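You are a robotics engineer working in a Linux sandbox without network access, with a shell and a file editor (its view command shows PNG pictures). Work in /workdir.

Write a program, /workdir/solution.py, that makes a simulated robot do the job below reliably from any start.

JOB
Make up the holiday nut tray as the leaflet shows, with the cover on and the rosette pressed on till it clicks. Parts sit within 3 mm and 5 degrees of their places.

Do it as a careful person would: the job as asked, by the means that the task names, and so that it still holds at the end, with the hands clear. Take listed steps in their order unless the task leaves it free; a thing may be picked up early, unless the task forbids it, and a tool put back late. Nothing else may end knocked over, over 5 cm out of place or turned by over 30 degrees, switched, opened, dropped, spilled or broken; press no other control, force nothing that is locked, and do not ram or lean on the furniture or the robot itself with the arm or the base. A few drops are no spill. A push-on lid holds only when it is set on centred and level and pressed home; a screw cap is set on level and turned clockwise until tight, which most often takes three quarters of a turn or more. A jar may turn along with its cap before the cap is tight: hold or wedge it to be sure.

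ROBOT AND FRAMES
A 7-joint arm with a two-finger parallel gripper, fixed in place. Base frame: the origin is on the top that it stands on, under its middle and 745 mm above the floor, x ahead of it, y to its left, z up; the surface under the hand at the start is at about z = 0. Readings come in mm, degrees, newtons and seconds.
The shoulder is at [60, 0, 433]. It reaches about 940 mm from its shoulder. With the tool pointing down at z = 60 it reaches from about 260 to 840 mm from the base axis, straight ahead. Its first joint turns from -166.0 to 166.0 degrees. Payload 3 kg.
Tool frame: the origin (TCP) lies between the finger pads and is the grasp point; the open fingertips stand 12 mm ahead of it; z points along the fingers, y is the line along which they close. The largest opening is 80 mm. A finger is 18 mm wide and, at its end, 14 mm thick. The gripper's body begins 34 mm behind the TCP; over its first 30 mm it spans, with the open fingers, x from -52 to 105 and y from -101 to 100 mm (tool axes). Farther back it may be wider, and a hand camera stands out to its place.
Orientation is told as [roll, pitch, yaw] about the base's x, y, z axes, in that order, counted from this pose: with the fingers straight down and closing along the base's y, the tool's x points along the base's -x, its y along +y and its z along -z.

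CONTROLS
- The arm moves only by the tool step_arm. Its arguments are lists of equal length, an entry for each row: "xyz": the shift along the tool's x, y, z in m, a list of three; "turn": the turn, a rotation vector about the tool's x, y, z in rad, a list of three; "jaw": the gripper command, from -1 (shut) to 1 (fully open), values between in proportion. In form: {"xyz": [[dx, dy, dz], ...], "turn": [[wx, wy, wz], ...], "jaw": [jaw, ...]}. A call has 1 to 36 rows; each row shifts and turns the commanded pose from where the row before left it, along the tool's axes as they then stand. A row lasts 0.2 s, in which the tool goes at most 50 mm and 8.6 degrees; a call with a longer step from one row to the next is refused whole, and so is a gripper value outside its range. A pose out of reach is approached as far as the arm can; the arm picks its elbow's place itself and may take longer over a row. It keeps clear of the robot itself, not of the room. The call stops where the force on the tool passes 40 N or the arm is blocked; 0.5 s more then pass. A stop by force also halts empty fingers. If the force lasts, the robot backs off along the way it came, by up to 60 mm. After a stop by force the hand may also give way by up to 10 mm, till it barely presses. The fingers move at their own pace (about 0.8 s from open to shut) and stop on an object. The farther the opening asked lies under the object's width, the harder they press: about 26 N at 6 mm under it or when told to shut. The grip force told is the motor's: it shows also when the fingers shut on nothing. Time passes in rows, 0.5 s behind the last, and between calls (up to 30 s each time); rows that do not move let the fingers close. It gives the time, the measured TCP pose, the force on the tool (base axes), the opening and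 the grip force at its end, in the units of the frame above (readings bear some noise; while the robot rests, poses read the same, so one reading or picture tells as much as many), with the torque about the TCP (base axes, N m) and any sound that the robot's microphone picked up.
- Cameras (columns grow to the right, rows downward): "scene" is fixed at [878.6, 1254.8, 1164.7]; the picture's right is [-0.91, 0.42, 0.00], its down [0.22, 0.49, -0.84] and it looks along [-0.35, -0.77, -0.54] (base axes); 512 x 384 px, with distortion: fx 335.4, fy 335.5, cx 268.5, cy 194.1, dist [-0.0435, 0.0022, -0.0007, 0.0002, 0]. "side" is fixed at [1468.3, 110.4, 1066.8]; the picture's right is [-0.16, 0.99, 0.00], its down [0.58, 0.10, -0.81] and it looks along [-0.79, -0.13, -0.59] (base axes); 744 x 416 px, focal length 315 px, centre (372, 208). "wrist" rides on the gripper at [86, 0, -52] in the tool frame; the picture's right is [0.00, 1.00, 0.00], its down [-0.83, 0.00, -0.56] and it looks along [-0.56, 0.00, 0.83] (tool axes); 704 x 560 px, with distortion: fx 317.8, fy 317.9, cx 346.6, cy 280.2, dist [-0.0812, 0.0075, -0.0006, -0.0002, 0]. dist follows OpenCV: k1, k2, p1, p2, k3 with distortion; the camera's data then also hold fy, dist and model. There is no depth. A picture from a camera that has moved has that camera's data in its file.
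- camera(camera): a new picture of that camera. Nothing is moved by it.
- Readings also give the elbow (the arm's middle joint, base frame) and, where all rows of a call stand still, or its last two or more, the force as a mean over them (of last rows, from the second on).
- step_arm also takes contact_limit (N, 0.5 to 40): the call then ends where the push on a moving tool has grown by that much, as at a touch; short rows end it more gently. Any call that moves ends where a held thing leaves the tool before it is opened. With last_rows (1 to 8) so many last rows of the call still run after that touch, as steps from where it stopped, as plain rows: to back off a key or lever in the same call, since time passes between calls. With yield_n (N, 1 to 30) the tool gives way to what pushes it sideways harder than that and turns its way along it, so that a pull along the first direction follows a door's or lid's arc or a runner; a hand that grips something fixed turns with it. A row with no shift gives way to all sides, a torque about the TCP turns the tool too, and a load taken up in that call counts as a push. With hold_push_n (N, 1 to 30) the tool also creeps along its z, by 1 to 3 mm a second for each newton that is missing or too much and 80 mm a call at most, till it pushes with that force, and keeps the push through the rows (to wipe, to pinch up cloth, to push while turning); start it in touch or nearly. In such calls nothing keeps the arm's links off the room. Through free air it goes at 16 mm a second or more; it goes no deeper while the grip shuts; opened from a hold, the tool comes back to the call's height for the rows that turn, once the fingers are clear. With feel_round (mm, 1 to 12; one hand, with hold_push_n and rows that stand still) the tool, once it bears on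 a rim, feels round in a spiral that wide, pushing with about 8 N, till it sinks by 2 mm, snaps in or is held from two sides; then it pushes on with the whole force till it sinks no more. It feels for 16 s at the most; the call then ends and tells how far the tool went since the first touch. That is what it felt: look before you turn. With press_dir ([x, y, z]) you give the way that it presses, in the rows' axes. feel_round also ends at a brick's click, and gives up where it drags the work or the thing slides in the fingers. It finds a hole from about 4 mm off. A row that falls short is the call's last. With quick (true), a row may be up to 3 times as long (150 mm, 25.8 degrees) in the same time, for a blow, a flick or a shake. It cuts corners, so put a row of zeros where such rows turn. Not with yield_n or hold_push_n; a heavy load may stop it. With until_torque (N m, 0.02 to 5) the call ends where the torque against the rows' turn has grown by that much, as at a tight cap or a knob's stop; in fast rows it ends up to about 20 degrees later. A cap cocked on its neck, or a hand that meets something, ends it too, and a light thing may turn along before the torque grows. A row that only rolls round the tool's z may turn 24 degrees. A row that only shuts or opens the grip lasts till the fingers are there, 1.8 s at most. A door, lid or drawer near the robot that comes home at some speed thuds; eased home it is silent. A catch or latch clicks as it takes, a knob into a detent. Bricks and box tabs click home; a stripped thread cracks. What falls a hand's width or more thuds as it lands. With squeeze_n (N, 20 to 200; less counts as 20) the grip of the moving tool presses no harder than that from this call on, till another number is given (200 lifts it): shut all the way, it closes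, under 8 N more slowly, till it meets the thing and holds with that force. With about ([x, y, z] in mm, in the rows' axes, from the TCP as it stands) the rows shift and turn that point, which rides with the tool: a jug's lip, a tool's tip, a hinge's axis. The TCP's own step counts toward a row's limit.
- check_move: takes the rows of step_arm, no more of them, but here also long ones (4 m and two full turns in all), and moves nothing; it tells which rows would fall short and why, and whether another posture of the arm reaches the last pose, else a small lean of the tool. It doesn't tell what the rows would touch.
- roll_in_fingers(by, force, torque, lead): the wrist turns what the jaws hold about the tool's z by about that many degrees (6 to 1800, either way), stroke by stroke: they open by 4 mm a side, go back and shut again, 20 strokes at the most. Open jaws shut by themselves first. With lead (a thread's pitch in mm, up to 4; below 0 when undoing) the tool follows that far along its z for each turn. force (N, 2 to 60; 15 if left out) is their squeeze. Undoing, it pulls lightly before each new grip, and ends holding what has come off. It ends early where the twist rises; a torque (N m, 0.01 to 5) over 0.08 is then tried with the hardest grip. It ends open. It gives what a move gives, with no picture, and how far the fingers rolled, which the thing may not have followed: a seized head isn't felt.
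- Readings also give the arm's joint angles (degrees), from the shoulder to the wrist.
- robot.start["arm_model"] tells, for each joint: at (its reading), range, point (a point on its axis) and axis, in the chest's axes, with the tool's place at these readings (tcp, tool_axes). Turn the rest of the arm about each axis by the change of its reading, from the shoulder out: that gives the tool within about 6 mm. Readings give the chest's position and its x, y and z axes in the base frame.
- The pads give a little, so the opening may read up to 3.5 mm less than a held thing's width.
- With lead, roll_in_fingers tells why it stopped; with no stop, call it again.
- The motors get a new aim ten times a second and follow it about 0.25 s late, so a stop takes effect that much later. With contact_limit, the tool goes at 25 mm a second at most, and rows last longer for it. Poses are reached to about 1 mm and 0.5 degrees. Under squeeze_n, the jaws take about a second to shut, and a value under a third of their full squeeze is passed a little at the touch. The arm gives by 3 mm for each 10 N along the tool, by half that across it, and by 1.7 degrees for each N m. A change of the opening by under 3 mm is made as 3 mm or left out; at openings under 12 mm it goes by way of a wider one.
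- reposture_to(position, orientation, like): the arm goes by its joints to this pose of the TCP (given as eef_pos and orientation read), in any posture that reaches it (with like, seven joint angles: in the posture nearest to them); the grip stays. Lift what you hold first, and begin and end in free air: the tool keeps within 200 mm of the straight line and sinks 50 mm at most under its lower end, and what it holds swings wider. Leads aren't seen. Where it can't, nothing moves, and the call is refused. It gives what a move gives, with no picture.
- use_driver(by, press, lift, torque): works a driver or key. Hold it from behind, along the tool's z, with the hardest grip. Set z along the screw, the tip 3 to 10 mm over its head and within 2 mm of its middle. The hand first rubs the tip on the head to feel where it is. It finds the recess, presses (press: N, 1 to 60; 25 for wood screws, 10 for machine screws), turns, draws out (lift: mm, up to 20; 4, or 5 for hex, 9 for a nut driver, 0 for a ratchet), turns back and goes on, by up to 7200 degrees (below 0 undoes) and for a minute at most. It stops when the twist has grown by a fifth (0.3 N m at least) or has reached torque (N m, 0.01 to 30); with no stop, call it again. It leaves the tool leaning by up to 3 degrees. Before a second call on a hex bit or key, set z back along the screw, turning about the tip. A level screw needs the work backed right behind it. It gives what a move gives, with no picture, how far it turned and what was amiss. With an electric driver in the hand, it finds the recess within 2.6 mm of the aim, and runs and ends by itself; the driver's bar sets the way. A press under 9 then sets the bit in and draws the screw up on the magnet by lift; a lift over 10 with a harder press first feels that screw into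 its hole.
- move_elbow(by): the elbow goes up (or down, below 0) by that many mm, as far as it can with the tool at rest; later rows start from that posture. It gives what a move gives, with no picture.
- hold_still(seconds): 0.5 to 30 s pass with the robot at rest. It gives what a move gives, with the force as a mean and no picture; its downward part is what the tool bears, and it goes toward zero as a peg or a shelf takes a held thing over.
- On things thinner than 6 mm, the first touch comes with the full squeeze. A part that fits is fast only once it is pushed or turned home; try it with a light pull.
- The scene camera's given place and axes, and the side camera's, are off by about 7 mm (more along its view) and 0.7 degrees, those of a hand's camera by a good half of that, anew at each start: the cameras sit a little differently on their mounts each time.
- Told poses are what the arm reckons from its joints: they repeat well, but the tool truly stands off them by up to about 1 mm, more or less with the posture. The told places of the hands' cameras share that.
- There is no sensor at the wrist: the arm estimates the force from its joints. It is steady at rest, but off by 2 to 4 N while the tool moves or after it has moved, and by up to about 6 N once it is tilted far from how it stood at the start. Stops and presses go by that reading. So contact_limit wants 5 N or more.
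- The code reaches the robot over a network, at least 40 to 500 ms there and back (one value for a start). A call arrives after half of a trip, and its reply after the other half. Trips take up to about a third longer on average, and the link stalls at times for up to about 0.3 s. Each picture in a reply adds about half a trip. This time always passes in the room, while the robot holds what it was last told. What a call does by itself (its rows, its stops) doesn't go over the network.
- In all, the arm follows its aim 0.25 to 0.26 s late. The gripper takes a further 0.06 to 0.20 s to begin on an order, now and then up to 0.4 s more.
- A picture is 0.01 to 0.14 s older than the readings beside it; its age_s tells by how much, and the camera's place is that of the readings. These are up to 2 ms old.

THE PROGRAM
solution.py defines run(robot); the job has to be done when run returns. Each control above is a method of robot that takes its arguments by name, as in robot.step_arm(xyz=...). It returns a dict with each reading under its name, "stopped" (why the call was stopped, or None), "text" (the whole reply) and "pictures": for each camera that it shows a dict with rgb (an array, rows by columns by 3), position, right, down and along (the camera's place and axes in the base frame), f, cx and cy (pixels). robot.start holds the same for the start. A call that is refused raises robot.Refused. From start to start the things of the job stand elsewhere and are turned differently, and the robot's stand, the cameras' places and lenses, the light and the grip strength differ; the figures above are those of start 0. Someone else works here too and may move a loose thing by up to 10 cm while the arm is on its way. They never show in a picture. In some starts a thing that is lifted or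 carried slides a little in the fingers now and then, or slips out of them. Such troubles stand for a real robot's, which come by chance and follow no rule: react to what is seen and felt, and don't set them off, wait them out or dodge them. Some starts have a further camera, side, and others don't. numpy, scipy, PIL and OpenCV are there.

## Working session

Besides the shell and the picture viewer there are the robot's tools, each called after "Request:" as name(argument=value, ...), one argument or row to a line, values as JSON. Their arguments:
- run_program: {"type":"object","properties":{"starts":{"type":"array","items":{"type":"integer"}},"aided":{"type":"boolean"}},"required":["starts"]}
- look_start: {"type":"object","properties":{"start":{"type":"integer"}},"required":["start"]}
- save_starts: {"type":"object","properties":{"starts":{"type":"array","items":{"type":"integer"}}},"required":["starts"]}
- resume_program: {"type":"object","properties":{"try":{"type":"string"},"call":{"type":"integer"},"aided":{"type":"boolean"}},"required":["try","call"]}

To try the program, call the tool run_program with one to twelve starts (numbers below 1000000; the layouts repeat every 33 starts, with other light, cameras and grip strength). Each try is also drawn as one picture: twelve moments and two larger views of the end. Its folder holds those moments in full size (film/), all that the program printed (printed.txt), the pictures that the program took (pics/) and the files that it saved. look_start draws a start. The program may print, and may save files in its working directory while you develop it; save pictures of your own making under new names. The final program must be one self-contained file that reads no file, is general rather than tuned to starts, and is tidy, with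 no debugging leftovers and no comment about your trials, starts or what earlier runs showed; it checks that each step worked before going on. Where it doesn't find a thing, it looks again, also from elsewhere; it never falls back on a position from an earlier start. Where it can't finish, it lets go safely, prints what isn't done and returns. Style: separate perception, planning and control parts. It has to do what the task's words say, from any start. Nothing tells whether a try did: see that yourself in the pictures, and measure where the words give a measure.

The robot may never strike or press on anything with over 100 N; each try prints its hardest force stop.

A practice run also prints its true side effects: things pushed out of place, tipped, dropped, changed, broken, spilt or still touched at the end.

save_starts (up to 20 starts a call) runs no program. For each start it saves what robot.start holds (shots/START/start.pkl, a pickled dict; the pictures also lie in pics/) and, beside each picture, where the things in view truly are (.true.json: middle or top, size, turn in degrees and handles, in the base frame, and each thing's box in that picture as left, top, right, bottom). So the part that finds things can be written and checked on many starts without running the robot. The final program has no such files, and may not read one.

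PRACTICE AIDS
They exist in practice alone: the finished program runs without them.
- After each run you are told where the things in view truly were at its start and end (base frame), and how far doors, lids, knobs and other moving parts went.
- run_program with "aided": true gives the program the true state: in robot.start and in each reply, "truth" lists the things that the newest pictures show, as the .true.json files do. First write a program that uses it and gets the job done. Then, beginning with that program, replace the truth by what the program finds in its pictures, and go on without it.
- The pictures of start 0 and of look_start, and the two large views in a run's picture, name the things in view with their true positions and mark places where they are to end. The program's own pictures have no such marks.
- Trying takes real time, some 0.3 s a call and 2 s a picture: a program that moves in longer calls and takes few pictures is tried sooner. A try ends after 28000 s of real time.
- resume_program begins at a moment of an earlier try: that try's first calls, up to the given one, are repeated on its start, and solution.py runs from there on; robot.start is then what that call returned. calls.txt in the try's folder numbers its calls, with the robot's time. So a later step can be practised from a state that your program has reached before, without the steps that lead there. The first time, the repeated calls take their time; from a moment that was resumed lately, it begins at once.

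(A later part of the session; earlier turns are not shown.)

```bash
cd /workdir && sed -n 1,330p src/50_job.py
```

```text
# =============================================================================
# The job
# =============================================================================

ATTEMPTS = 14
CUP_TOLERANCE = 2.5                 # how far a cup may look to be off the middle of its cell
IN_ITS_CELL = 9.0                   # and how far when it still stands in the cell
SEAT_TOLERANCE = 5.0                # the other parts' seats guide them, so they are home or far off
SNAP_FORCE, LEVELLING_FORCE = 29.0, 18.0
OVERWEIGHT = 4.8                    # no part of the job reads as heavy as this (N)
SAFE_TIPS = 60.0                    # fingertips above this height pass over the small parts


class Setback(Exception):
    """Something did not work, and is to be tried again."""


class Job:
    """Carries out the leaflet's steps and checks each of them."""

    def __init__(self, robot):
        self.arm, self.scene = Arm(robot), Scene()
        self.camera = Camera(robot.start["pictures"]["wrist"], self.arm.pose)
        self.eyes = Eyes(self.camera, self.scene)
        self.steps = leaflet_steps()
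        self.fitted = {}                # the number of a step: the part that is in its seat
        self.held = self.hold = None    # the part in the hand, and its pose in the tool frame
        self.came_by = []               # the poses by which it was lifted
        self.taken = None               # the part that was taken for the present step
        self.dropped = False            # whether that one has yet to be looked for
        self.clicked = False            # whether the part that was seated last has clicked
        self.failed_grips = []

    # ---- moving ------------------------------------------------------------

    def move(self, poses, **options):
        """Follows the poses. False if the arm stopped short."""
        arrived = self.arm.follow(poses, **options)
        self.check_grip()
        return arrived

    def check_grip(self):
        """Notes where the held part is now; a setback if it is no longer in the fingers."""
        part = self.held
        if part is not None:
            part.pose = self.arm.pose @ self.hold
            if self.arm.gap < handling_of(part).least or "left" in str(self.arm.state["stopped"]):
                self.held, self.dropped = None, True
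                part.pose = levelled(part.pose, BOARD_TOP)
                raise Setback(f"the {part} slipped out of the fingers")

    def straight(self, goal, step=30.0, **options):
        return self.move(paced([self.arm.aim, goal], step), **options)

    def travel(self, goal):
        """Goes to a pose by a way that touches nothing. False if there is none."""
        obstacles, step = Obstacles(self.scene, [self.held]), 45 if self.held is None else 28
        found = ways(self.arm.aim, goal, obstacles, self.arm.opening, self.held, self.hold)
        for poses in itertools.islice(found, 3):
            if not self.arm.reaches(thinned(poses, 30)):
                continue
            if self.move(paced(poses, step) + [goal]):
                return True
            stopped = self.arm.state["stopped"]
            if not stopped:
                return length(self.arm.pose[:3, 3] - goal[:3, 3]) < 10
            reached = np.argmin([length(motion_of(inverse(self.arm.aim) @ pose)) for pose in poses])
            went_back = self.move(paced([self.arm.aim, *poses[max(0, reached - 1)::-1]], step))
            if "blocked" not in stopped or not went_back:
                raise Setback(f"the arm was stopped: {stopped}")
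        return False

    def rise(self):
        """Takes the hand, and what it holds, straight up out from among the parts."""
        if self.held is not None:
            goal = raised(self.held, self.arm.aim, self.hold, CARRY_BOTTOM + 25)
        else:
            goal = shift(z=max(0.0, 130 - self.arm.aim[2, 3])) @ self.arm.aim
        if not self.straight(goal, 15):
            self.straight(goal, 15)

    def unwind(self, allowed=90):
        """Turns the arm upright if it has wound itself up by more than this. True if it did."""
        if self.held is not None or self.arm.twist < allowed:
            return False
        self.rise()
        found = unwinding_ways(self.arm.linkage, self.arm.posture, Obstacles(self.scene), self.arm.opening)
        for lifted, upright in itertools.islice(found, 4):
            if self.arm.take_posture(lifted):
                return self.arm.take_posture(upright)
        return False

    # ---- looking -----------------------------------------------------------

    def look(self):
        return View(self.camera, self.arm.picture(), self.arm.gap)

    def look_at(self, target, swivel, distance=290.0, pitch=12.0):
        """A list with a view of the target from this side, or none if that is out of reach."""
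        obstacles = Obstacles(self.scene, [self.held])
        for pose in view_poses(target, swivel, self.camera.mount, distance, pitch):
            if obstacles.way_clearance([pose], self.arm.opening, self.held, self.hold) > 15 \
                    and self.travel(pose):
                return [self.look()]
        return self.look_at(target, swivel, distance, pitch) if self.unwind(45) else []

    def survey(self, further=0):
        poses = survey_poses(further)
        self.unwind()
        self.straight(shift(z=max(0.0, poses[0][2, 3] - self.arm.aim[2, 3])) @ self.arm.aim, 45)
        return [self.look() for pose in poses if self.travel(pose)]

    def get_bearings(self):
        """Finds the tray, the leaflet, the camera's true seat and then all the parts."""
        for further in range(3):
            views = self.survey(further)
            if self.scene.tray is None:
                views += self.study_tray([(view, view.clear()) for view in views])
            if self.scene.tray is not None and self.take_stock(views):
                return
        if self.scene.tray is None:
            raise Setback("the tray was not found")

    def take_stock(self, views):
        """Adds the parts in these views, with a closer look at unclear ones. True if all are found."""
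        for spot in self.eyes.take_stock(views)[:3]:
            if self.scene.missing():
                self.eyes.take_stock(self.look_at(spot, 180, 230) + self.look_at(spot, 110, 230))
        return not self.scene.missing()

    def study_tray(self, sights):
        """Finds the tray and calibrates the camera on it. Gives the views taken for that."""
        self.scene.leaflet = find_leaflet(sights) or self.scene.leaflet
        pose = find_tray(sights, WORK_AREA)
        if pose is None:
            return []
        tray = Part("tray", "", facing_leaflet(pose, self.scene.leaflet))
        self.scene.parts.append(tray)
        close = [view for swivel in (185, 100, 15, -70) for view in self.look_at(tray.middle, swivel)]
        wide = [view for view, _ in showing(sights, tray.middle, 60)]
        if calibrate(self.camera, close, wide, tray):
            self.scene.tray = tray
            balance_white(self.camera, close, tray)
            for view in close + [view for view, _ in sights]:
                view.colours.clear()
            sights = [(view, view.clear()) for view, _ in sights]
            self.scene.leaflet = find_leaflet(sights) or self.scene.leaflet
        else:
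            self.scene.parts.remove(tray)
        return close

    def locate(self, part, view):
        """Makes sure where a part is. True if this view told that, False if it took a search."""
        if self.eyes.track(part, [view]) or self.eyes.recognise(part, [view], area_round(part.middle, 200)):
            return True
        print(f"The {part} is not where it was; looking for it.")
        self.search(part)
        return False

    def search(self, part):
        """Looks for a part round its last place from several sides, then all over the table."""
        spot, views = part.middle, []
        for swivels in ((180, 90, 0), (-70, 135)):
            views += [view for swivel in swivels for view in self.look_at(spot, swivel, 290)]
            if self.eyes.recognise(part, views, area_round(spot, 200)):
                return
        if self.held is not None or not self.eyes.recognise(part, self.survey(1), WORK_AREA):
            raise Setback(f"the {part} was not found")

    def fell_into_seat(self, step):
        """Looks for the part that was dropped. True if it has come to stand at its seat."""
        self.search(self.taken)
        self.dropped = False
        return not self.taken.has_fallen and length((self.taken.pose - self.seat(step))[:3, 3]) < IN_ITS_CELL

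    # ---- taking a part -----------------------------------------------------

    def seat(self, step):
        """Where the step's part belongs. The rosette goes on the cover's peg as that stands."""
        if step.kind == "rosette":
            return self.scene.all("cover", "")[0].pose @ shift(z=KNOB_TOP)
        return self.scene.tray.pose @ step.seat

    def first_reachable(self, plans):
        """The cheapest of the plans that the arm can follow, or None."""
        if not plans:
            return None
        costs = sum((doubts(plans, tool) for tool in self.failed_grips), np.array([p.cost for p in plans]))
        for _ in range(25):
            plan = plans[costs.argmin()]
            if costs.min() == np.inf:
                break
            if self.arm.reaches(rehearsal(self.arm.aim, plan)):
                return plan
            costs += doubts(plans, plan.tool)
        return None

    def direct_plan(self, step, parts):
        return self.first_reachable([plan for part in parts if not part.has_fallen for plan in pick_plans(
            self.scene, part, self.seat(step), self.arm.aim, self.camera.mount)])

    def plan(self, step, parts, aside=False):
        """The best way that the arm can follow to bring one of these parts to its seat.

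        Where there is none, or if asked for, it is a way to stand one of them on a free spot first.
        """
        plan = None
        if not aside and not all(part.has_fallen for part in parts):
            plan = self.direct_plan(step, parts) or self.unwind(30) and self.direct_plan(step, parts)
        plan = plan or self.first_reachable(
            [plan for part in parts for plan in aside_plans(self.scene, part, self.arm.aim)])
        if plan is None:
            self.failed_grips = []
            if length((parts[0].middle - self.scene.tray.middle)[:2]) > TRAY_SLAB[0]:
                self.taken = None       # its twin may go first, which leaves more room
            if not self.unwind(30) and not self.make_room(60):
                self.search(parts[0])
            raise Setback(f"no way was found to take the {name(step)}")
        return plan

    def approach(self, step):
        """Brings the hand in front of a part for this step and gives the plan to take it."""
        parts = [part for part in self.scene.all(step.kind, step.variety)
                 if not part.placed and self.taken in (None, part)]
        if not parts:
            self.take_stock(self.survey(1))
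            raise Setback(f"no {name(step)} was at hand")
        self.unwind()
        plan, standoff = self.plan(step, parts), shift(z=-HANDLING[step.kind].standoff)
        for looks_taken in range(5):
            self.arm.opening = plan.opening
            if not self.travel(plan.tool @ standoff):
                self.failed_grips.append(plan.tool)
                break
            view, expected = self.look(), stance(plan.part)
            in_view = self.locate(plan.part, view)
            if in_view:
                self.eyes.check_neighbours(plan.part, view)
                found = stance(plan.part)
                if looks_taken > 1 and length(motion_of(inverse(expected) @ found)) < 6:
                    return plan._replace(tool=found @ inverse(expected) @ plan.tool)    # no more wavering
            plan = self.plan(step, [plan.part], plan.aside and in_view)
            change = inverse(self.arm.aim) @ plan.tool @ standoff
            if in_view and length(change[:3, 3]) < 30 and length(turn_vector(change)) < 25:
                return plan
        raise Setback(f"the hand did not get to the {plan.part}")

    def reach_in(self, plan):
        """Feels the way to the plan's grip. Gives by how much the fingers were stopped short of it."""
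        self.arm.opening = plan.opening
        near = plan.tool @ shift(z=-np.clip(SAFE_TIPS + FINGERTIP - plan.tool[2, 3], 26, 55))
        lined_up = plan.tool @ shift(z=-0.8 * HANDLING[plan.part.kind].standoff)
        close = plan.tool @ shift(z=-10)
        last_step = 1.2 if tips_height(plan.tool, plan.opening) < BOARD_TOP + 3 else 3
        self.move(paced([self.arm.aim, lined_up, near], 25))
        if self.move(paced([self.arm.aim, close], 3) + paced([close, plan.tool], last_step), contact_limit=7):
            return 0.0
        short = length(self.arm.pose[:3, 3] - plan.tool[:3, 3])
        if short > (7 if plan.part.kind == "rosette" and not plan.aside else 3):
            self.failed_grips.append(plan.tool)
            self.straight(near, 15)
            raise Setback(f"the fingers met something on the way to the {plan.part}")
        self.straight(shift(z=0.7) @ self.arm.aim)
        return short

    def touch_down(self, depth):
        """Goes on along the fingers by this much, or till they are just clear of what they meet."""
        if not self.straight(self.arm.aim @ shift(z=depth), 1, contact_limit=6):
            self.straight(self.arm.aim @ shift(z=-0.5))

    def grip(self, plan):
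        """Shuts the fingers on the plan's part and gives its pose in the tool frame."""
        handling, hold = handling_of(plan.part), inverse(plan.grip)
        hold[[0, 2], 3] += (inverse(self.arm.pose) @ plan.tool)[[0, 2], 3]
        self.arm.set_opening(0, squeeze_n=handling.squeeze)
        if not handling.least < self.arm.gap < handling.release - 6:
            self.failed_grips.append(plan.tool)
            self.arm.set_opening(plan.opening)
            raise Setback(f"the fingers did not close on the {plan.part}")
        return hold

    def pick(self, step):
        """Takes a part for this step and lifts it. True if this grip is fit to seat it with."""
        plan = self.approach(step)
        part, short = plan.part, self.reach_in(plan)
        if part.kind == "divider" and plan.aside:
            self.touch_down(PINCH_DEPTH)
        self.hold = self.grip(plan)
        if self.taken is None and part.kind != "rosette" and tilt(part.pose) < 3 and part.pose[2, 3] < 11:
            self.scene.free_spots.append(part.pose[:3, 3])
        self.held = self.taken = part
        self.lift(plan)
        return not plan.aside and short < 3

    def lift(self, plan):
        """Lifts the part just gripped. It is let go again if something else comes up with it."""
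        part, gripped, idle = self.held, self.arm.aim, self.arm.load
        way = lifting_way(part, gripped, self.hold, self.arm.gap, Obstacles(self.scene, [part]))
        self.came_by = [pose @ self.hold for pose in [gripped, *way]]
        for pose in way:
            arrived = self.straight(pose, 12)
            if pose is way[0] and self.arm.load > max(OVERWEIGHT, idle + 3):
                self.straight(gripped, 2)
                self.release(plan.opening)
                self.failed_grips.append(plan.tool)
                raise Setback(f"the {part} is stuck to something")
            if not arrived:
                raise Setback(f"the {part} did not come up freely")

    def stand_aside(self):
        """Lets the held part go on a free spot, from where it is taken again."""
        part = self.held
        if part.kind == "divider" and part.has_fallen:
            return self.stand_up()
        options = landings(landing_poses(self.scene, part), part, self.arm.pose) if part.is_round else []
        for _, release in options[:4]:
            if self.travel(shift(z=55) @ release) and self.arm.reaches([release]):
                break
        else:
            return self.put_back()
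        if self.straight(shift(z=10) @ release, 3, contact_limit=7):
            self.straight(shift(z=-2) @ release, 1.5, contact_limit=6)
        self.release(HANDLING[part.kind].openings[0])
        self.dropped = tilt(part.pose) > 25
        if not self.dropped:
            part.pose = levelled(part.pose, part_points(part)[:, 2].min())
        self.straight(self.arm.aim @ shift(z=-RETREAT), 12)
        self.rise()

    def stand_up(self):
```

```bash
cd /workdir && sed -n 330,620p src/50_job.py; cat src/40_control.py
```

```text
    def stand_up(self):
        """Leans the divider that is held by its edges on a rack, and pushes it upright there."""
        divider, opening = self.held, handling_of(self.held).release
        for _, release, closing, standing in leaning_poses(self.scene, divider, self.hold):
            if self.travel(shift(z=55) @ release) and self.arm.reaches([release, closing]):
                break
        else:
            return self.put_back()
        if self.straight(shift(z=8) @ release, 3, contact_limit=7):
            self.straight(shift(z=-2) @ release, 1, contact_limit=5)
        self.release(opening)
        self.dropped = True
        self.straight(shift(z=4) @ closing, 2, contact_limit=7)
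        self.touch_down(8)
        self.arm.set_opening(0, squeeze_n=HANDLING["divider"].squeeze)
        if HANDLING["divider"].least < self.arm.gap < 2 * DIVIDER_THICKNESS:
            divider.pose, self.dropped = standing, False
        self.arm.set_opening(HANDLING["divider"].release if self.arm.gap < 10 else opening)
        self.straight(self.arm.aim @ shift(z=-RETREAT), 8)
        self.rise()

    # ---- putting it in its seat --------------------------------------------

    def hover(self, step):
        """Brings the held part over its seat and gives the pose that it is to have there."""
        part = self.held
        base = self.scene.all("cover", "")[0] if step.kind == "rosette" else self.scene.tray
        measured = False
        for _ in range(5):
            options = placings(part, inverse(self.hold), self.seat(step), Obstacles(self.scene, [part]))
            options.sort(key=lambda o: o[0] + 3 * swing(self.arm.aim, o[1] @ inverse(self.hold)))
            for _, target in options[:8]:
                over = target @ shift(z=HOVER[step.kind]) @ inverse(self.hold)
                change = inverse(self.arm.aim) @ over
                if measured and length(change[:3, 3]) < 12 and length(turn_vector(change)) < 12:
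                    return target
                if self.travel(over):
                    break
            else:
                break
            view = self.look()
            self.measure_hold(view)
            if part.kind == "cover" and not self.eyes.track(base, [view]):
                self.put_back()
                self.locate(base, self.look())
                raise Setback("the tray had moved")
            measured = self.locate(base, view)
        raise Setback(f"the {part} could not be brought over its place")

    def measure_hold(self, view):
        part = self.held
        fit = self.eyes.in_hand(part, view)
        if fit.quality < 0.7 * GOOD_FIT[part.kind]:
            print(f"The {part} does not show clearly in the fingers.")
        else:
            part.pose, self.hold = fit.pose, inverse(self.arm.pose) @ fit.pose

    def place(self, step, attempt):
        """Puts the held part into its seat and lets go."""
        part, snaps = self.held, self.arm.snaps
        target = self.hover(step)
        first, *middle, last = [target @ pose @ inverse(self.hold) for pose in entry_way(part, attempt)]
        self.straight(first, 12, contact_limit=8)
        self.arm.trim(first)
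        if step.kind == "rosette":
            self.straight(middle[0], 1.5, contact_limit=6)
            if self.arm.snaps == snaps:
                self.arm.press(SNAP_FORCE, feel_round=5)
                self.check_grip()
        elif step.kind == "divider":
            if self.find_slots(*middle):
                self.straight(last, 1.3, contact_limit=9)
        elif self.straight(middle[0], 3, contact_limit=7):
            self.straight(last, 1.3, contact_limit=7)
        self.clicked = self.arm.snaps > snaps
        if (inverse(target) @ part.pose)[2, 3] > 4 and not self.clicked:
            if step.kind == "divider":
                self.square_up()
            raise Setback(f"the {part} caught on the way into its place")
        self.release(HANDLING[step.kind].release)
        part.pose = target
        self.straight(self.arm.aim @ shift(z=-RETREAT), 12)

    def find_slots(self, dipped, slid, level, lowered):
        """Feels a divider's ends into their slots, one after the other. False if it was stopped."""
        if not self.move(wiggled(self.arm.aim, dipped, 0.33, 0.67), contact_limit=10):
            slid = shift(z=(self.arm.aim - dipped)[2, 3]) @ slid
        self.straight(slid, 2)
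        return self.move(wiggled(slid, level, 0.02, 0.5) + paced([level, lowered], 3), contact_limit=12)

    def square_up(self):
        """Presses the held divider on the top of a wall of the tray, which levels it in the fingers."""
        self.rise()
        for rest in levelling_poses(self.scene, self.held, self.hold, self.arm.aim):
            if self.travel(shift(z=30) @ rest):
                self.straight(shift(z=-5) @ rest, 1.5, contact_limit=7)
                self.arm.press(LEVELLING_FORCE)
                if -4 < (self.arm.pose - rest)[2, 3] < 14:      # it may have slid down in the fingers
                    self.hold = inverse(self.arm.pose) @ levelled(self.arm.pose @ self.hold, TRAY_TOP)
                return

    def press_home(self, rosette):
        """Presses on the top of a rosette that sits on its peg, unless it has clicked."""
        if self.clicked:
            return
        top, snaps = moved(rosette.pose, (ROSETTE_HEIGHT + FINGERTIP) * UP), self.arm.snaps
        touch = tool_pose(top, tool_angles(self.arm.aim)[0])
        self.arm.opening = 0
        if self.travel(shift(z=25) @ touch):
            self.straight(shift(z=-4) @ touch, 1.5, contact_limit=6)
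            if self.arm.snaps == snaps:
                self.arm.press(SNAP_FORCE)
            self.rise()
        if self.arm.snaps == snaps:
            raise Setback("the rosette is on its peg but has not clicked")

    def release(self, opening):
        self.held = None
        self.arm.set_opening(opening)

    def put_back(self):
        """Sets the held part down where it was taken from."""
        part, hold = self.held, self.hold
        way = [pose @ inverse(hold) for pose in reversed(self.came_by)]
        if self.travel(way[0]):
            self.move(paced([self.arm.aim, *way[1:], shift(z=-3) @ way[-1]], 3), contact_limit=7)
            part.pose = self.came_by[0]
        else:
            self.straight(shift(z=-part_points(part)[:, 2].min()) @ self.arm.aim, 3, contact_limit=7)
        self.release(handling_of(part).release)
        self.rise()

    def inspect(self, part, step):
        """Looks how far a part that was let go is off its seat; at a divider from the side."""
        swivel = polar(self.arm.aim)[3]
        if part.kind == "divider":
            swivels = [swivel + side * angle for angle in (75, 105, 50)
                       for side in ((1, -1) if swivel < 60 else (-1, 1))]
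        else:
            swivels = [swivel, swivel + (50 if swivel < 60 else -50), 150, 30]
        distance, pitch = 160 if part.is_round else 230, -4 if part.kind == "divider" else 8
        first, error = [], np.inf
        for other in swivels:
            views = self.look_at(part.middle, other, distance, pitch)
            if views and self.locate(self.scene.tray, views[0]):
                both = views + first if error < np.inf else views
                error = self.eyes.seat_error(part, self.seat(step), both)
                if first or error < (IN_ITS_CELL if part.kind == "cup" else SEAT_TOLERANCE):
                    break
                first = views
        return error

    def nudge(self, cup, step):
        """Slides a cup that stands in its cell to the middle of it. False if there is no way to."""
        self.unwind()
        plan = self.direct_plan(step, [cup])
        if plan is None:
            return False
        self.arm.opening = plan.opening
        if not self.travel(plan.tool @ shift(z=-RETREAT)):
            return False
        self.reach_in(plan)
        hold = self.grip(plan)
        goal = shift(*(self.seat(step) - self.arm.pose @ hold)[:2, 3], 0.4) @ self.arm.pose
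        self.straight(goal, 1.5)
        self.arm.trim(goal)
        cup.pose = levelled(self.arm.pose @ hold, TRAY_FLOOR)
        self.release(HANDLING["cup"].release)
        self.straight(self.arm.aim @ shift(z=-RETREAT), 12)
        return True

    def settle(self, part, step):
        """Whether a part that was let go is in its seat. A cup that is a little off is put right."""
        error = self.inspect(part, step)
        if part.kind != "cup":
            return error < SEAT_TOLERANCE
        for wanted in (1.6, 1.9, 2.2):
            if wanted < error < IN_ITS_CELL and self.nudge(part, step):
                error = self.inspect(part, step)
        return error < CUP_TOLERANCE

    # ---- the whole job -----------------------------------------------------

    def make_room(self, farthest):
        """Draws the tray away from the robot's base, if it stands too close. True if it did."""
        tray = self.scene.tray
        for touch, pull in itertools.islice(towing_plans(self.scene, farthest), 6):
            self.unwind()
            start, end = shift(*(-8 * unit(pull))) @ touch, shift(*pull) @ touch
            self.arm.opening = TOWING_OPENING
            if self.travel(start @ shift(z=-80)) and self.arm.reaches([start, end]):
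                before = tray.middle
                if not self.locate(tray, self.look()) or length(tray.middle - before) > 4:
                    return self.make_room(farthest)
                if self.straight(start @ shift(z=-20), 8, contact_limit=7) \
                        and self.straight(start, 2.5, contact_limit=7):
                    self.straight(end, 1.5)
                    self.scene.move(tray, shift(*(self.arm.pose - touch)[:2, 3]) @ tray.pose)
                    self.straight(shift(*(-5 * unit(pull))) @ self.arm.aim, 5)
                self.rise()
                self.locate(tray, self.look())
                return True
        return False

    def recover(self, setback):
        print(f"Setback: {setback}.")
        with contextlib.suppress(Setback):
            self.rise()

    def persist(self, action, *arguments):
        """Does something, and does it again after a setback, three times at the most."""
        for _ in range(2):
            try:
                return action(*arguments)
            except Setback as setback:
                self.recover(setback)
        return action(*arguments)

    def carry_out(self, number, in_tray=None):
        """Does a step of the leaflet. A part that is in the tray already is checked first."""
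        step, tries, last_try = self.steps[number], 0, 1
        self.taken, self.failed_grips = in_tray, []
        for _ in range(ATTEMPTS):
            try:
                if self.dropped and self.fell_into_seat(step):
                    in_tray = self.taken
                if in_tray is None:
                    if self.held is None:
                        last_try = tries + (HANDLING[step.kind].tries if self.pick(step) else 0)
                    if tries == last_try:
                        self.stand_aside()
                        continue
                    tries += 1
                    self.place(step, tries - 1)
                part, in_tray = self.taken, None
                part.placed = False
                if self.settle(part, step):
                    part.placed, self.fitted[number] = True, part
                    return
                print(f"The {part} does not sit right.")
            except Setback as setback:
                self.recover(setback)
        raise Setback(f"the {name(step)} could not be put in its place")

    def shifted_cups(self):
        """Looks over the filled tray and gives the steps whose cups seem to have shifted."""
        tray = self.scene.tray
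        views = self.look_at(tray.middle, 150, 220, 20) + self.look_at(tray.middle, 60, 220, 20)
        if not (views and self.locate(tray, views[-1])):
            return []
        return [number for number, part in self.fitted.items() if part.kind == "cup"
                and self.eyes.seat_error(part, self.seat(self.steps[number]), views) > CUP_TOLERANCE - 0.3]

    def do_all(self):
        self.persist(self.get_bearings)
        self.persist(self.make_room, 40)
        for number, step in enumerate(self.steps):
            for shifted in self.persist(self.shifted_cups) if step.kind == "cover" else []:
                self.carry_out(shifted, self.fitted.pop(shifted))
            self.carry_out(number)
        rosette = self.fitted.pop(number)
        self.persist(self.press_home, rosette)
        self.fitted[number] = rosette

    def withdraw(self):
        """Puts back what is still held and takes the hand clear."""
        with contextlib.suppress(Setback):
            if self.held is not None:
                self.put_back()
        self.release(self.arm.opening or FULL_OPENING)
        self.straight(shift(z=max(0.0, 220 - self.arm.aim[2, 3])) @ self.arm.aim)


def run(robot):
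    job = Job(robot)
    try:
        job.do_all()
    except (Setback, robot.Refused) as setback:
        print(f"Stopping: {setback}.")
    job.withdraw()
    left = [name(step) for number, step in enumerate(job.steps) if number not in job.fitted]
    print("Not done: " + ", ".join(left) + "." if left else "The tray is made up.")
# =============================================================================
# Control
# =============================================================================

MAX_ROWS = 36


class Arm:
    """Moves the tool through poses and keeps track of the commanded pose."""

    def __init__(self, robot):
        self.robot, self.state = robot, robot.start
        self.aim = self.pose
        self.linkage = Linkage(robot.start, self.pose)
        self.opening = FULL_OPENING
        self.snaps = 0                  # how many clicks have been heard

    @property
    def pose(self):
        roll, pitch, yaw = self.state["orientation"]
        return tool_pose(self.state["eef_pos"], yaw, pitch, roll)

    @property
    def gap(self):
        return self.state["finger_gap"]

    @property
    def load(self):
        """The weight that hangs on the tool."""
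        return -self.state["contact_force"][2]

    @property
    def posture(self):
        return np.array(self.state["joint angles"])

    @property
    def twist(self):
        """How far the upper arm or the forearm has wound itself from the upright posture."""
        return max(1.3 * abs(self.posture[2]), abs(self.posture[4]))

    def rows(self, poses):
        steps = [inverse(a) @ b for a, b in zip([self.aim] + poses, poses)]
        return dict(xyz=[(step[:3, 3] / 1000).tolist() for step in steps],
                    turn=[np.radians(turn_vector(step)).tolist() for step in steps],
                    jaw=[2 * self.opening / FULL_OPENING - 1] * len(steps))

    def reaches(self, poses):
        """Whether the arm can follow these poses from where it stands."""
        try:
            reply = self.robot.check_move(**self.rows(poses))
        except self.robot.Refused:
            return False
        return "fall short" not in reply["text"]

    def follow(self, poses, **options):
        """Runs one row for each pose. True if the tool got to the last one unstopped."""
        for first in range(0, len(poses), MAX_ROWS):
            chunk = poses[first:first + MAX_ROWS]
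            self.state = self.robot.step_arm(**self.rows(chunk), **options)
            self.snaps += "snap" in str(self.state.get("heard"))
            miss = inverse(chunk[-1]) @ self.pose
            if self.state["stopped"] or length(miss[:3, 3]) > 5 or length(turn_vector(miss)) > 3:
                self.aim = self.pose
                return False
            self.aim = blend(chunk[-1], self.pose, 0.15)
        return True

    def straight(self, goal, step=40.0, **options):
        return self.follow(paced([self.aim, goal], step), **options)

    def set_opening(self, opening, **options):
        """Moves the fingers, and once more if a stop by force has halted them."""
        self.opening = float(np.clip(opening, 0, FULL_OPENING))
        if not self.follow([self.aim], **options):
            self.follow([self.aim], **options)

    def trim(self, goal):
        """Brings the measured pose as close to the goal as the joints resolve."""
        for _ in range(2):
            miss = inverse(self.pose) @ goal
            if length((goal - self.pose)[:2, 3]) < 0.7 and length(turn_vector(miss)) < 0.45:
                break
            if not self.straight(self.aim @ blend(np.eye(4), miss, 0.7)):
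                return
        self.aim = goal

    def press(self, force, **options):
        """Presses straight down with this force, and eases off: a move out of a push starts with a jolt."""
        down = (-UP @ self.aim[:3, :3]).tolist()
        self.follow([self.aim] * 10, hold_push_n=force, press_dir=down, **options)
        self.aim = self.pose
        if self.load < -6:
            self.follow([self.aim] * 6, hold_push_n=2, press_dir=down)
            self.aim = self.pose

    def take_posture(self, posture):
        """Goes by the joints to this posture. True if it got there."""
        pose = self.linkage.tool(posture)
        try:
            self.state = self.robot.reposture_to(position=pose[:3, 3].tolist(), like=posture.tolist(),
                                                 orientation=tool_angles(pose)[::-1].tolist())
        except self.robot.Refused:
            return False
        self.aim = self.pose
        return not self.state["stopped"]

    def picture(self):
        return self.robot.camera(camera="wrist")["pictures"]["wrist"]
```

```bash
cd /workdir && cat src/25_eyes.py
```

```text
# =============================================================================
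# Perception: keeping track of the scene
# =============================================================================

WORK_AREA = ((-250, -750), (1050, 750))

# By how many mm and degrees, along and about its own axes, a part may be off in the fingers.
HOLD_SPREAD = {"divider": (3, 1, 0.5, 0.1, 3, 1), "cup": (0.8, 1, 5, 1, 12, 0.01),
               "cover": (2, 2, 2, 3, 3, 4), "rosette": (0.8, 1, 3, 2, 8, 0.01)}
# And by how many it may be off its seat after it was put there.
SEAT_SPREAD = {"divider": (0.01, 0.3, 6, 0.01, 3, 0.15), "cup": (5, 5, 0.6, 2, 2, 0.01),
               "cover": (3, 3, 5, 2, 2, 2), "rosette": (0.6, 0.6, 4, 3, 3, 0.01)}
# How a divider stands in the frame of its seat when its notches or one of its ends have caught.
CAUGHT_DIVIDER = [shift(z=11), shift(z=11) @ turn(y=7), shift(z=11) @ turn(y=-7)]
# The heights at which a part that was moved or dropped is looked for standing.
FLOORS = {"divider": (), "cup": (BOARD_TOP,), "rosette": (BOARD_TOP,), "cover": (5, 20, TRAY_TOP, 50)}


def hides(block, eye, points):
    """Whether the box round a block stands between the eye and any of the points."""
    rays = points - eye
    bounds = np.array([block.min(axis=0), block.max(axis=0)]) - eye
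    shares = bounds[:, None] / np.where(rays == 0, 1e-9, rays)
    enter, leave = shares.min(axis=0).max(axis=1), shares.max(axis=0).min(axis=1)
    return bool(np.any((enter < leave) & (enter < 0.98) & (leave > 0)))


def is_good(part, fit):
    """Whether a fit shows the part. Of a cup on its side the mouth tells little."""
    return fit.quality >= GOOD_FIT[part.kind] or (part.kind == "cup" and tilt(fit.pose) > 45
                                                  and fit.scores[0] > 0.65)


def area_round(point, reach):
    return point[:2] - reach, point[:2] + reach


class Eyes:
    """Keeps the scene up to date from pictures of the wrist camera."""

    def __init__(self, camera, scene):
        self.camera, self.scene = camera, scene

    def sights(self, views, part):
        """The views, each with the pixels in which nothing hides this part, or the cover's knob."""
        points = moved(part.pose, part_blocks(part)[0]) if part.kind == "cover" else part_points(part)
        sights = []
        for view in views:
            covers = list(BASE_BLOCKS)
            for other in self.scene.parts:
                if other is not part:
                    back = inverse(other.pose)
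                    eye, local = moved(back, view.pose[:3, 3]), moved(back, points)
                    covers += [moved(other.pose, block) for block in part_blocks(other)
                               if hides(block, eye, local)]
            sights.append((view, view.clear(covers)))
        return sights

    def fit(self, part, views, slack=6):
        sights = self.sights(views, part)
        if part.kind == "tray":
            cups = [other for other in self.scene.parts if other.kind == "cup" and other.placed]
            if len(cups) < 9:
                return fit_part(part, levelled(part.pose), sights, slack)
            return fit_part(part, levelled(part.pose), [(view, view.clear()) for view in views], slack,
                            shape=full_tray_looks(part, cups))
        if part.placed and part.kind == "cover":
            return fit_part(part, levelled(part.pose, TRAY_FLOOR), sights, slack, 0.1, 0.2,
                            looks(part.kind, part.variety, True))
        if part.kind == "divider":      # from above its height does not show
            pose = levelled(part.pose, BOARD_TOP) if part.is_racked else part.pose
            whole = fit_part(part, pose, sights, slack, 0.2, 0.3)
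            if part.is_racked or part.has_fallen:
                return whole
            return fit_part(part, whole.pose, sights, 2, 0.2, 0.3, looks(part.kind, part.variety, True))
        fit = fit_part(part, part.pose, sights, slack)
        floor = min((0, BOARD_TOP, TRAY_FLOOR), key=lambda z: abs(z - fit.pose[2, 3]))
        if part.is_round and tilt(fit.pose) < 10 and abs(floor - fit.pose[2, 3]) < 4:
            standing = fit_part(part, levelled(fit.pose, floor), sights, 4, 0.1, 0.3)
            if standing.quality > fit.quality - 0.08:
                return standing
        return fit

    def track(self, part, views, slack=6):
        """Refines a part's pose. False if the pictures do not show it there."""
        fit = self.fit(part, views, slack)
        in_sight = fit.shown > 0.2 or (fit.shown > 0.08 and fit.quality > 0.75 and max(fit.doubt[:2]) < 0.9)
        lined_up = part.is_racked and fit.scores[0] > 0.9      # a divider's ends may mirror the board
        if not ((is_good(part, fit) or lined_up) and in_sight):
            return False
        self.scene.move(part, fit.pose)
        return True

    def seat_error(self, part, seat, views):
        """How far the pictures show a part to be off its seat; infinite if it is nowhere near."""
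        seat = seat if part.is_round else nearest_alike(seat, part.pose)
        sights = self.sights(views, part)
        least = 0.7 if part.kind == "divider" else 0.85 * GOOD_FIT[part.kind]
        for start in [np.eye(4)] + (CAUGHT_DIVIDER if part.kind == "divider" else []):
            fit = Fit(looks(part.kind, part.variety, True), seat @ start, sights,
                      SEAT_SPREAD[part.kind], (5, 3.5, 2.5, 1.5, 0.5), PIVOT[part.kind])
            if fit.quality >= least and fit.shown >= 0.1:
                break
        else:
            return np.inf
        sunk = max(0.0, (seat - fit.pose)[2, 3])        # no part lies lower than its seat
        part.pose = shift(z=sunk) @ fit.pose
        if part.kind != "cup":
            points = box_corners(part_boxes(part))
            return length(moved(part.pose, points) - moved(seat, points)).max()
        if tilt(part.pose) > 4 or abs(part.pose[2, 3] - TRAY_FLOOR) > 2.5:
            return np.inf
        part.pose = levelled(part.pose @ shift(z=PIVOT["cup"]), TRAY_FLOOR)
        return length((part.pose - seat)[:2, 3])

    def is_free(self, part, middle):
        """Whether a part can be at this point: not within another one or behind the leaflet."""
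        if self.scene.leaflet is not None:
            sheet, width = self.scene.leaflet
            along, behind, _ = moved(inverse(levelled(sheet)), middle)
            if abs(along) < width / 2 and behind > 0:
                return False
        for other in self.scene.parts:
            if other is part or other.kind == "tray":
                continue
            if other.kind == "cover":
                distance = length(moved(other.pose, [0, 0, KNOB_TOP - 8]) - middle)
            else:
                distance = box_distance(part_boxes(other), moved(inverse(other.pose), [middle]))[0]
            if distance < (2 if part.kind == "divider" else 10) + 6 * (part.kind == other.kind):
                return False
        return True

    def take_stock(self, views):
        """Adds the missing parts that the pictures show. Gives the spots where one might be."""
        sights, doubtful = [(view, view.clear()) for view in views], []
        for kind, varieties in (("cup", ["red", "blue", "green", "purple"]), ("cup", ["white"]),
                                ("divider", DIVIDER_LENGTH), ("cover", [""]), ("rosette", [""])):
            missing = [variety for variety in varieties if (kind, variety) in self.scene.missing()]
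            for variety, fit in candidates(kind, missing, sights, WORK_AREA) if missing and sights else []:
                part = Part(kind, variety, fit.pose)
                if (kind, variety) in self.scene.missing() and self.is_free(part, part.middle):
                    if is_good(part, fit):
                        self.scene.parts.append(part)
                        self.scene.racks += [levelled(part.pose, BOARD_TOP)] * (kind == "divider")
                    else:
                        doubtful.append((fit.quality, part.middle))
        return [spot for quality, spot in sorted(doubtful, key=lambda pair: -pair[0]) if quality > 0.25]

    def recognise(self, part, views, area):
        """Looks in an area for a part that is no longer where it was."""
        sights = [(view, view.clear()) for view in views]
        if not sights:
            return False
        if part.kind == "tray":
            pose = find_tray(sights, area)
            if pose is not None:
                self.scene.move(part, nearest_alike(pose, part.pose))
            return pose is not None and self.track(part, views)

        def credible(fit):
            probes = [(x, 0, part.height / 2) for x in ((-70, 70) if part.kind == "divider" else (0,))]
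            return (is_good(part, fit) and fit.shown > 0.3
                    and any(self.is_free(part, point) for point in moved(fit.pose, probes)))

        fits = [fit for floor in FLOORS[part.kind]
                for _, fit in candidates(part.kind, [part.variety], sights, area, floor) if credible(fit)]
        if part.is_round and len(views) > 1 and all(fit.quality < 0.75 for fit in fits):
            fits += filter(credible, fallen_fits(part, sights, area, functools.partial(self.is_free, part)))
        if part.kind == "divider" and len(views) > 1:
            fits += filter(credible, loose_divider_fits(part, sights, area))
        if fits:
            pose = max(fits, key=lambda fit: fit.quality).pose
            part.pose = pose if part.is_round else nearest_alike(pose, part.pose)
        return bool(fits)

    def check_neighbours(self, part, view):
        """Updates the loose parts next to this one that have left their places."""
        for other in self.scene.parts:
            if other is not part and not other.placed and other.is_round \
                    and length(other.middle - part.middle) < 160:
                fit = self.fit(other, [view])
                if fit.shown > 0.5 and fit.quality < 0.7 * GOOD_FIT[other.kind]:
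                    self.recognise(other, [view], area_round(other.middle, 140))

    def in_hand(self, part, view):
        """The fit of the held part. It may have slid; that it has swung too takes clear evidence."""
        sights, spread = [(view, view.clear(()))], np.array(HOLD_SPREAD[part.kind])
        pivot = moved(inverse(part.pose), view.tool[:3, 3])[2]

        def fitted(swung, spread, shape=looks(part.kind, part.variety)):
            start = view.tool @ turn(y=swung) @ inverse(view.tool) @ part.pose
            return Fit(shape, start, sights, spread, (7, 5, 3.5, 2.5, 1.5, 0.5), pivot)

        unswung = spread * [1, 1, 1, 1, 1 if part.kind == "cover" else 0.02, 1]
        slid = fitted(0, unswung)
        if part.kind == "divider":      # seen edge on, its swing does not show
            return max(slid, fitted(0, unswung, glancing_looks(part.variety)), key=lambda fit: fit.scores[0])
        if slid.quality > 0.8:
            return slid
        swung = max((fitted(angle, spread) for angle in (0, 12, -12, 25, -25)), key=lambda fit: fit.quality)
        return swung if swung.quality > max(0.65, slid.quality + 0.15) else slid


def nearest_alike(pose, other):
    """The pose or its half turn, whichever is turned more like the other."""
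    return pose if pose[:3, 0] @ other[:3, 0] > 0 else pose @ turn(z=180)
```

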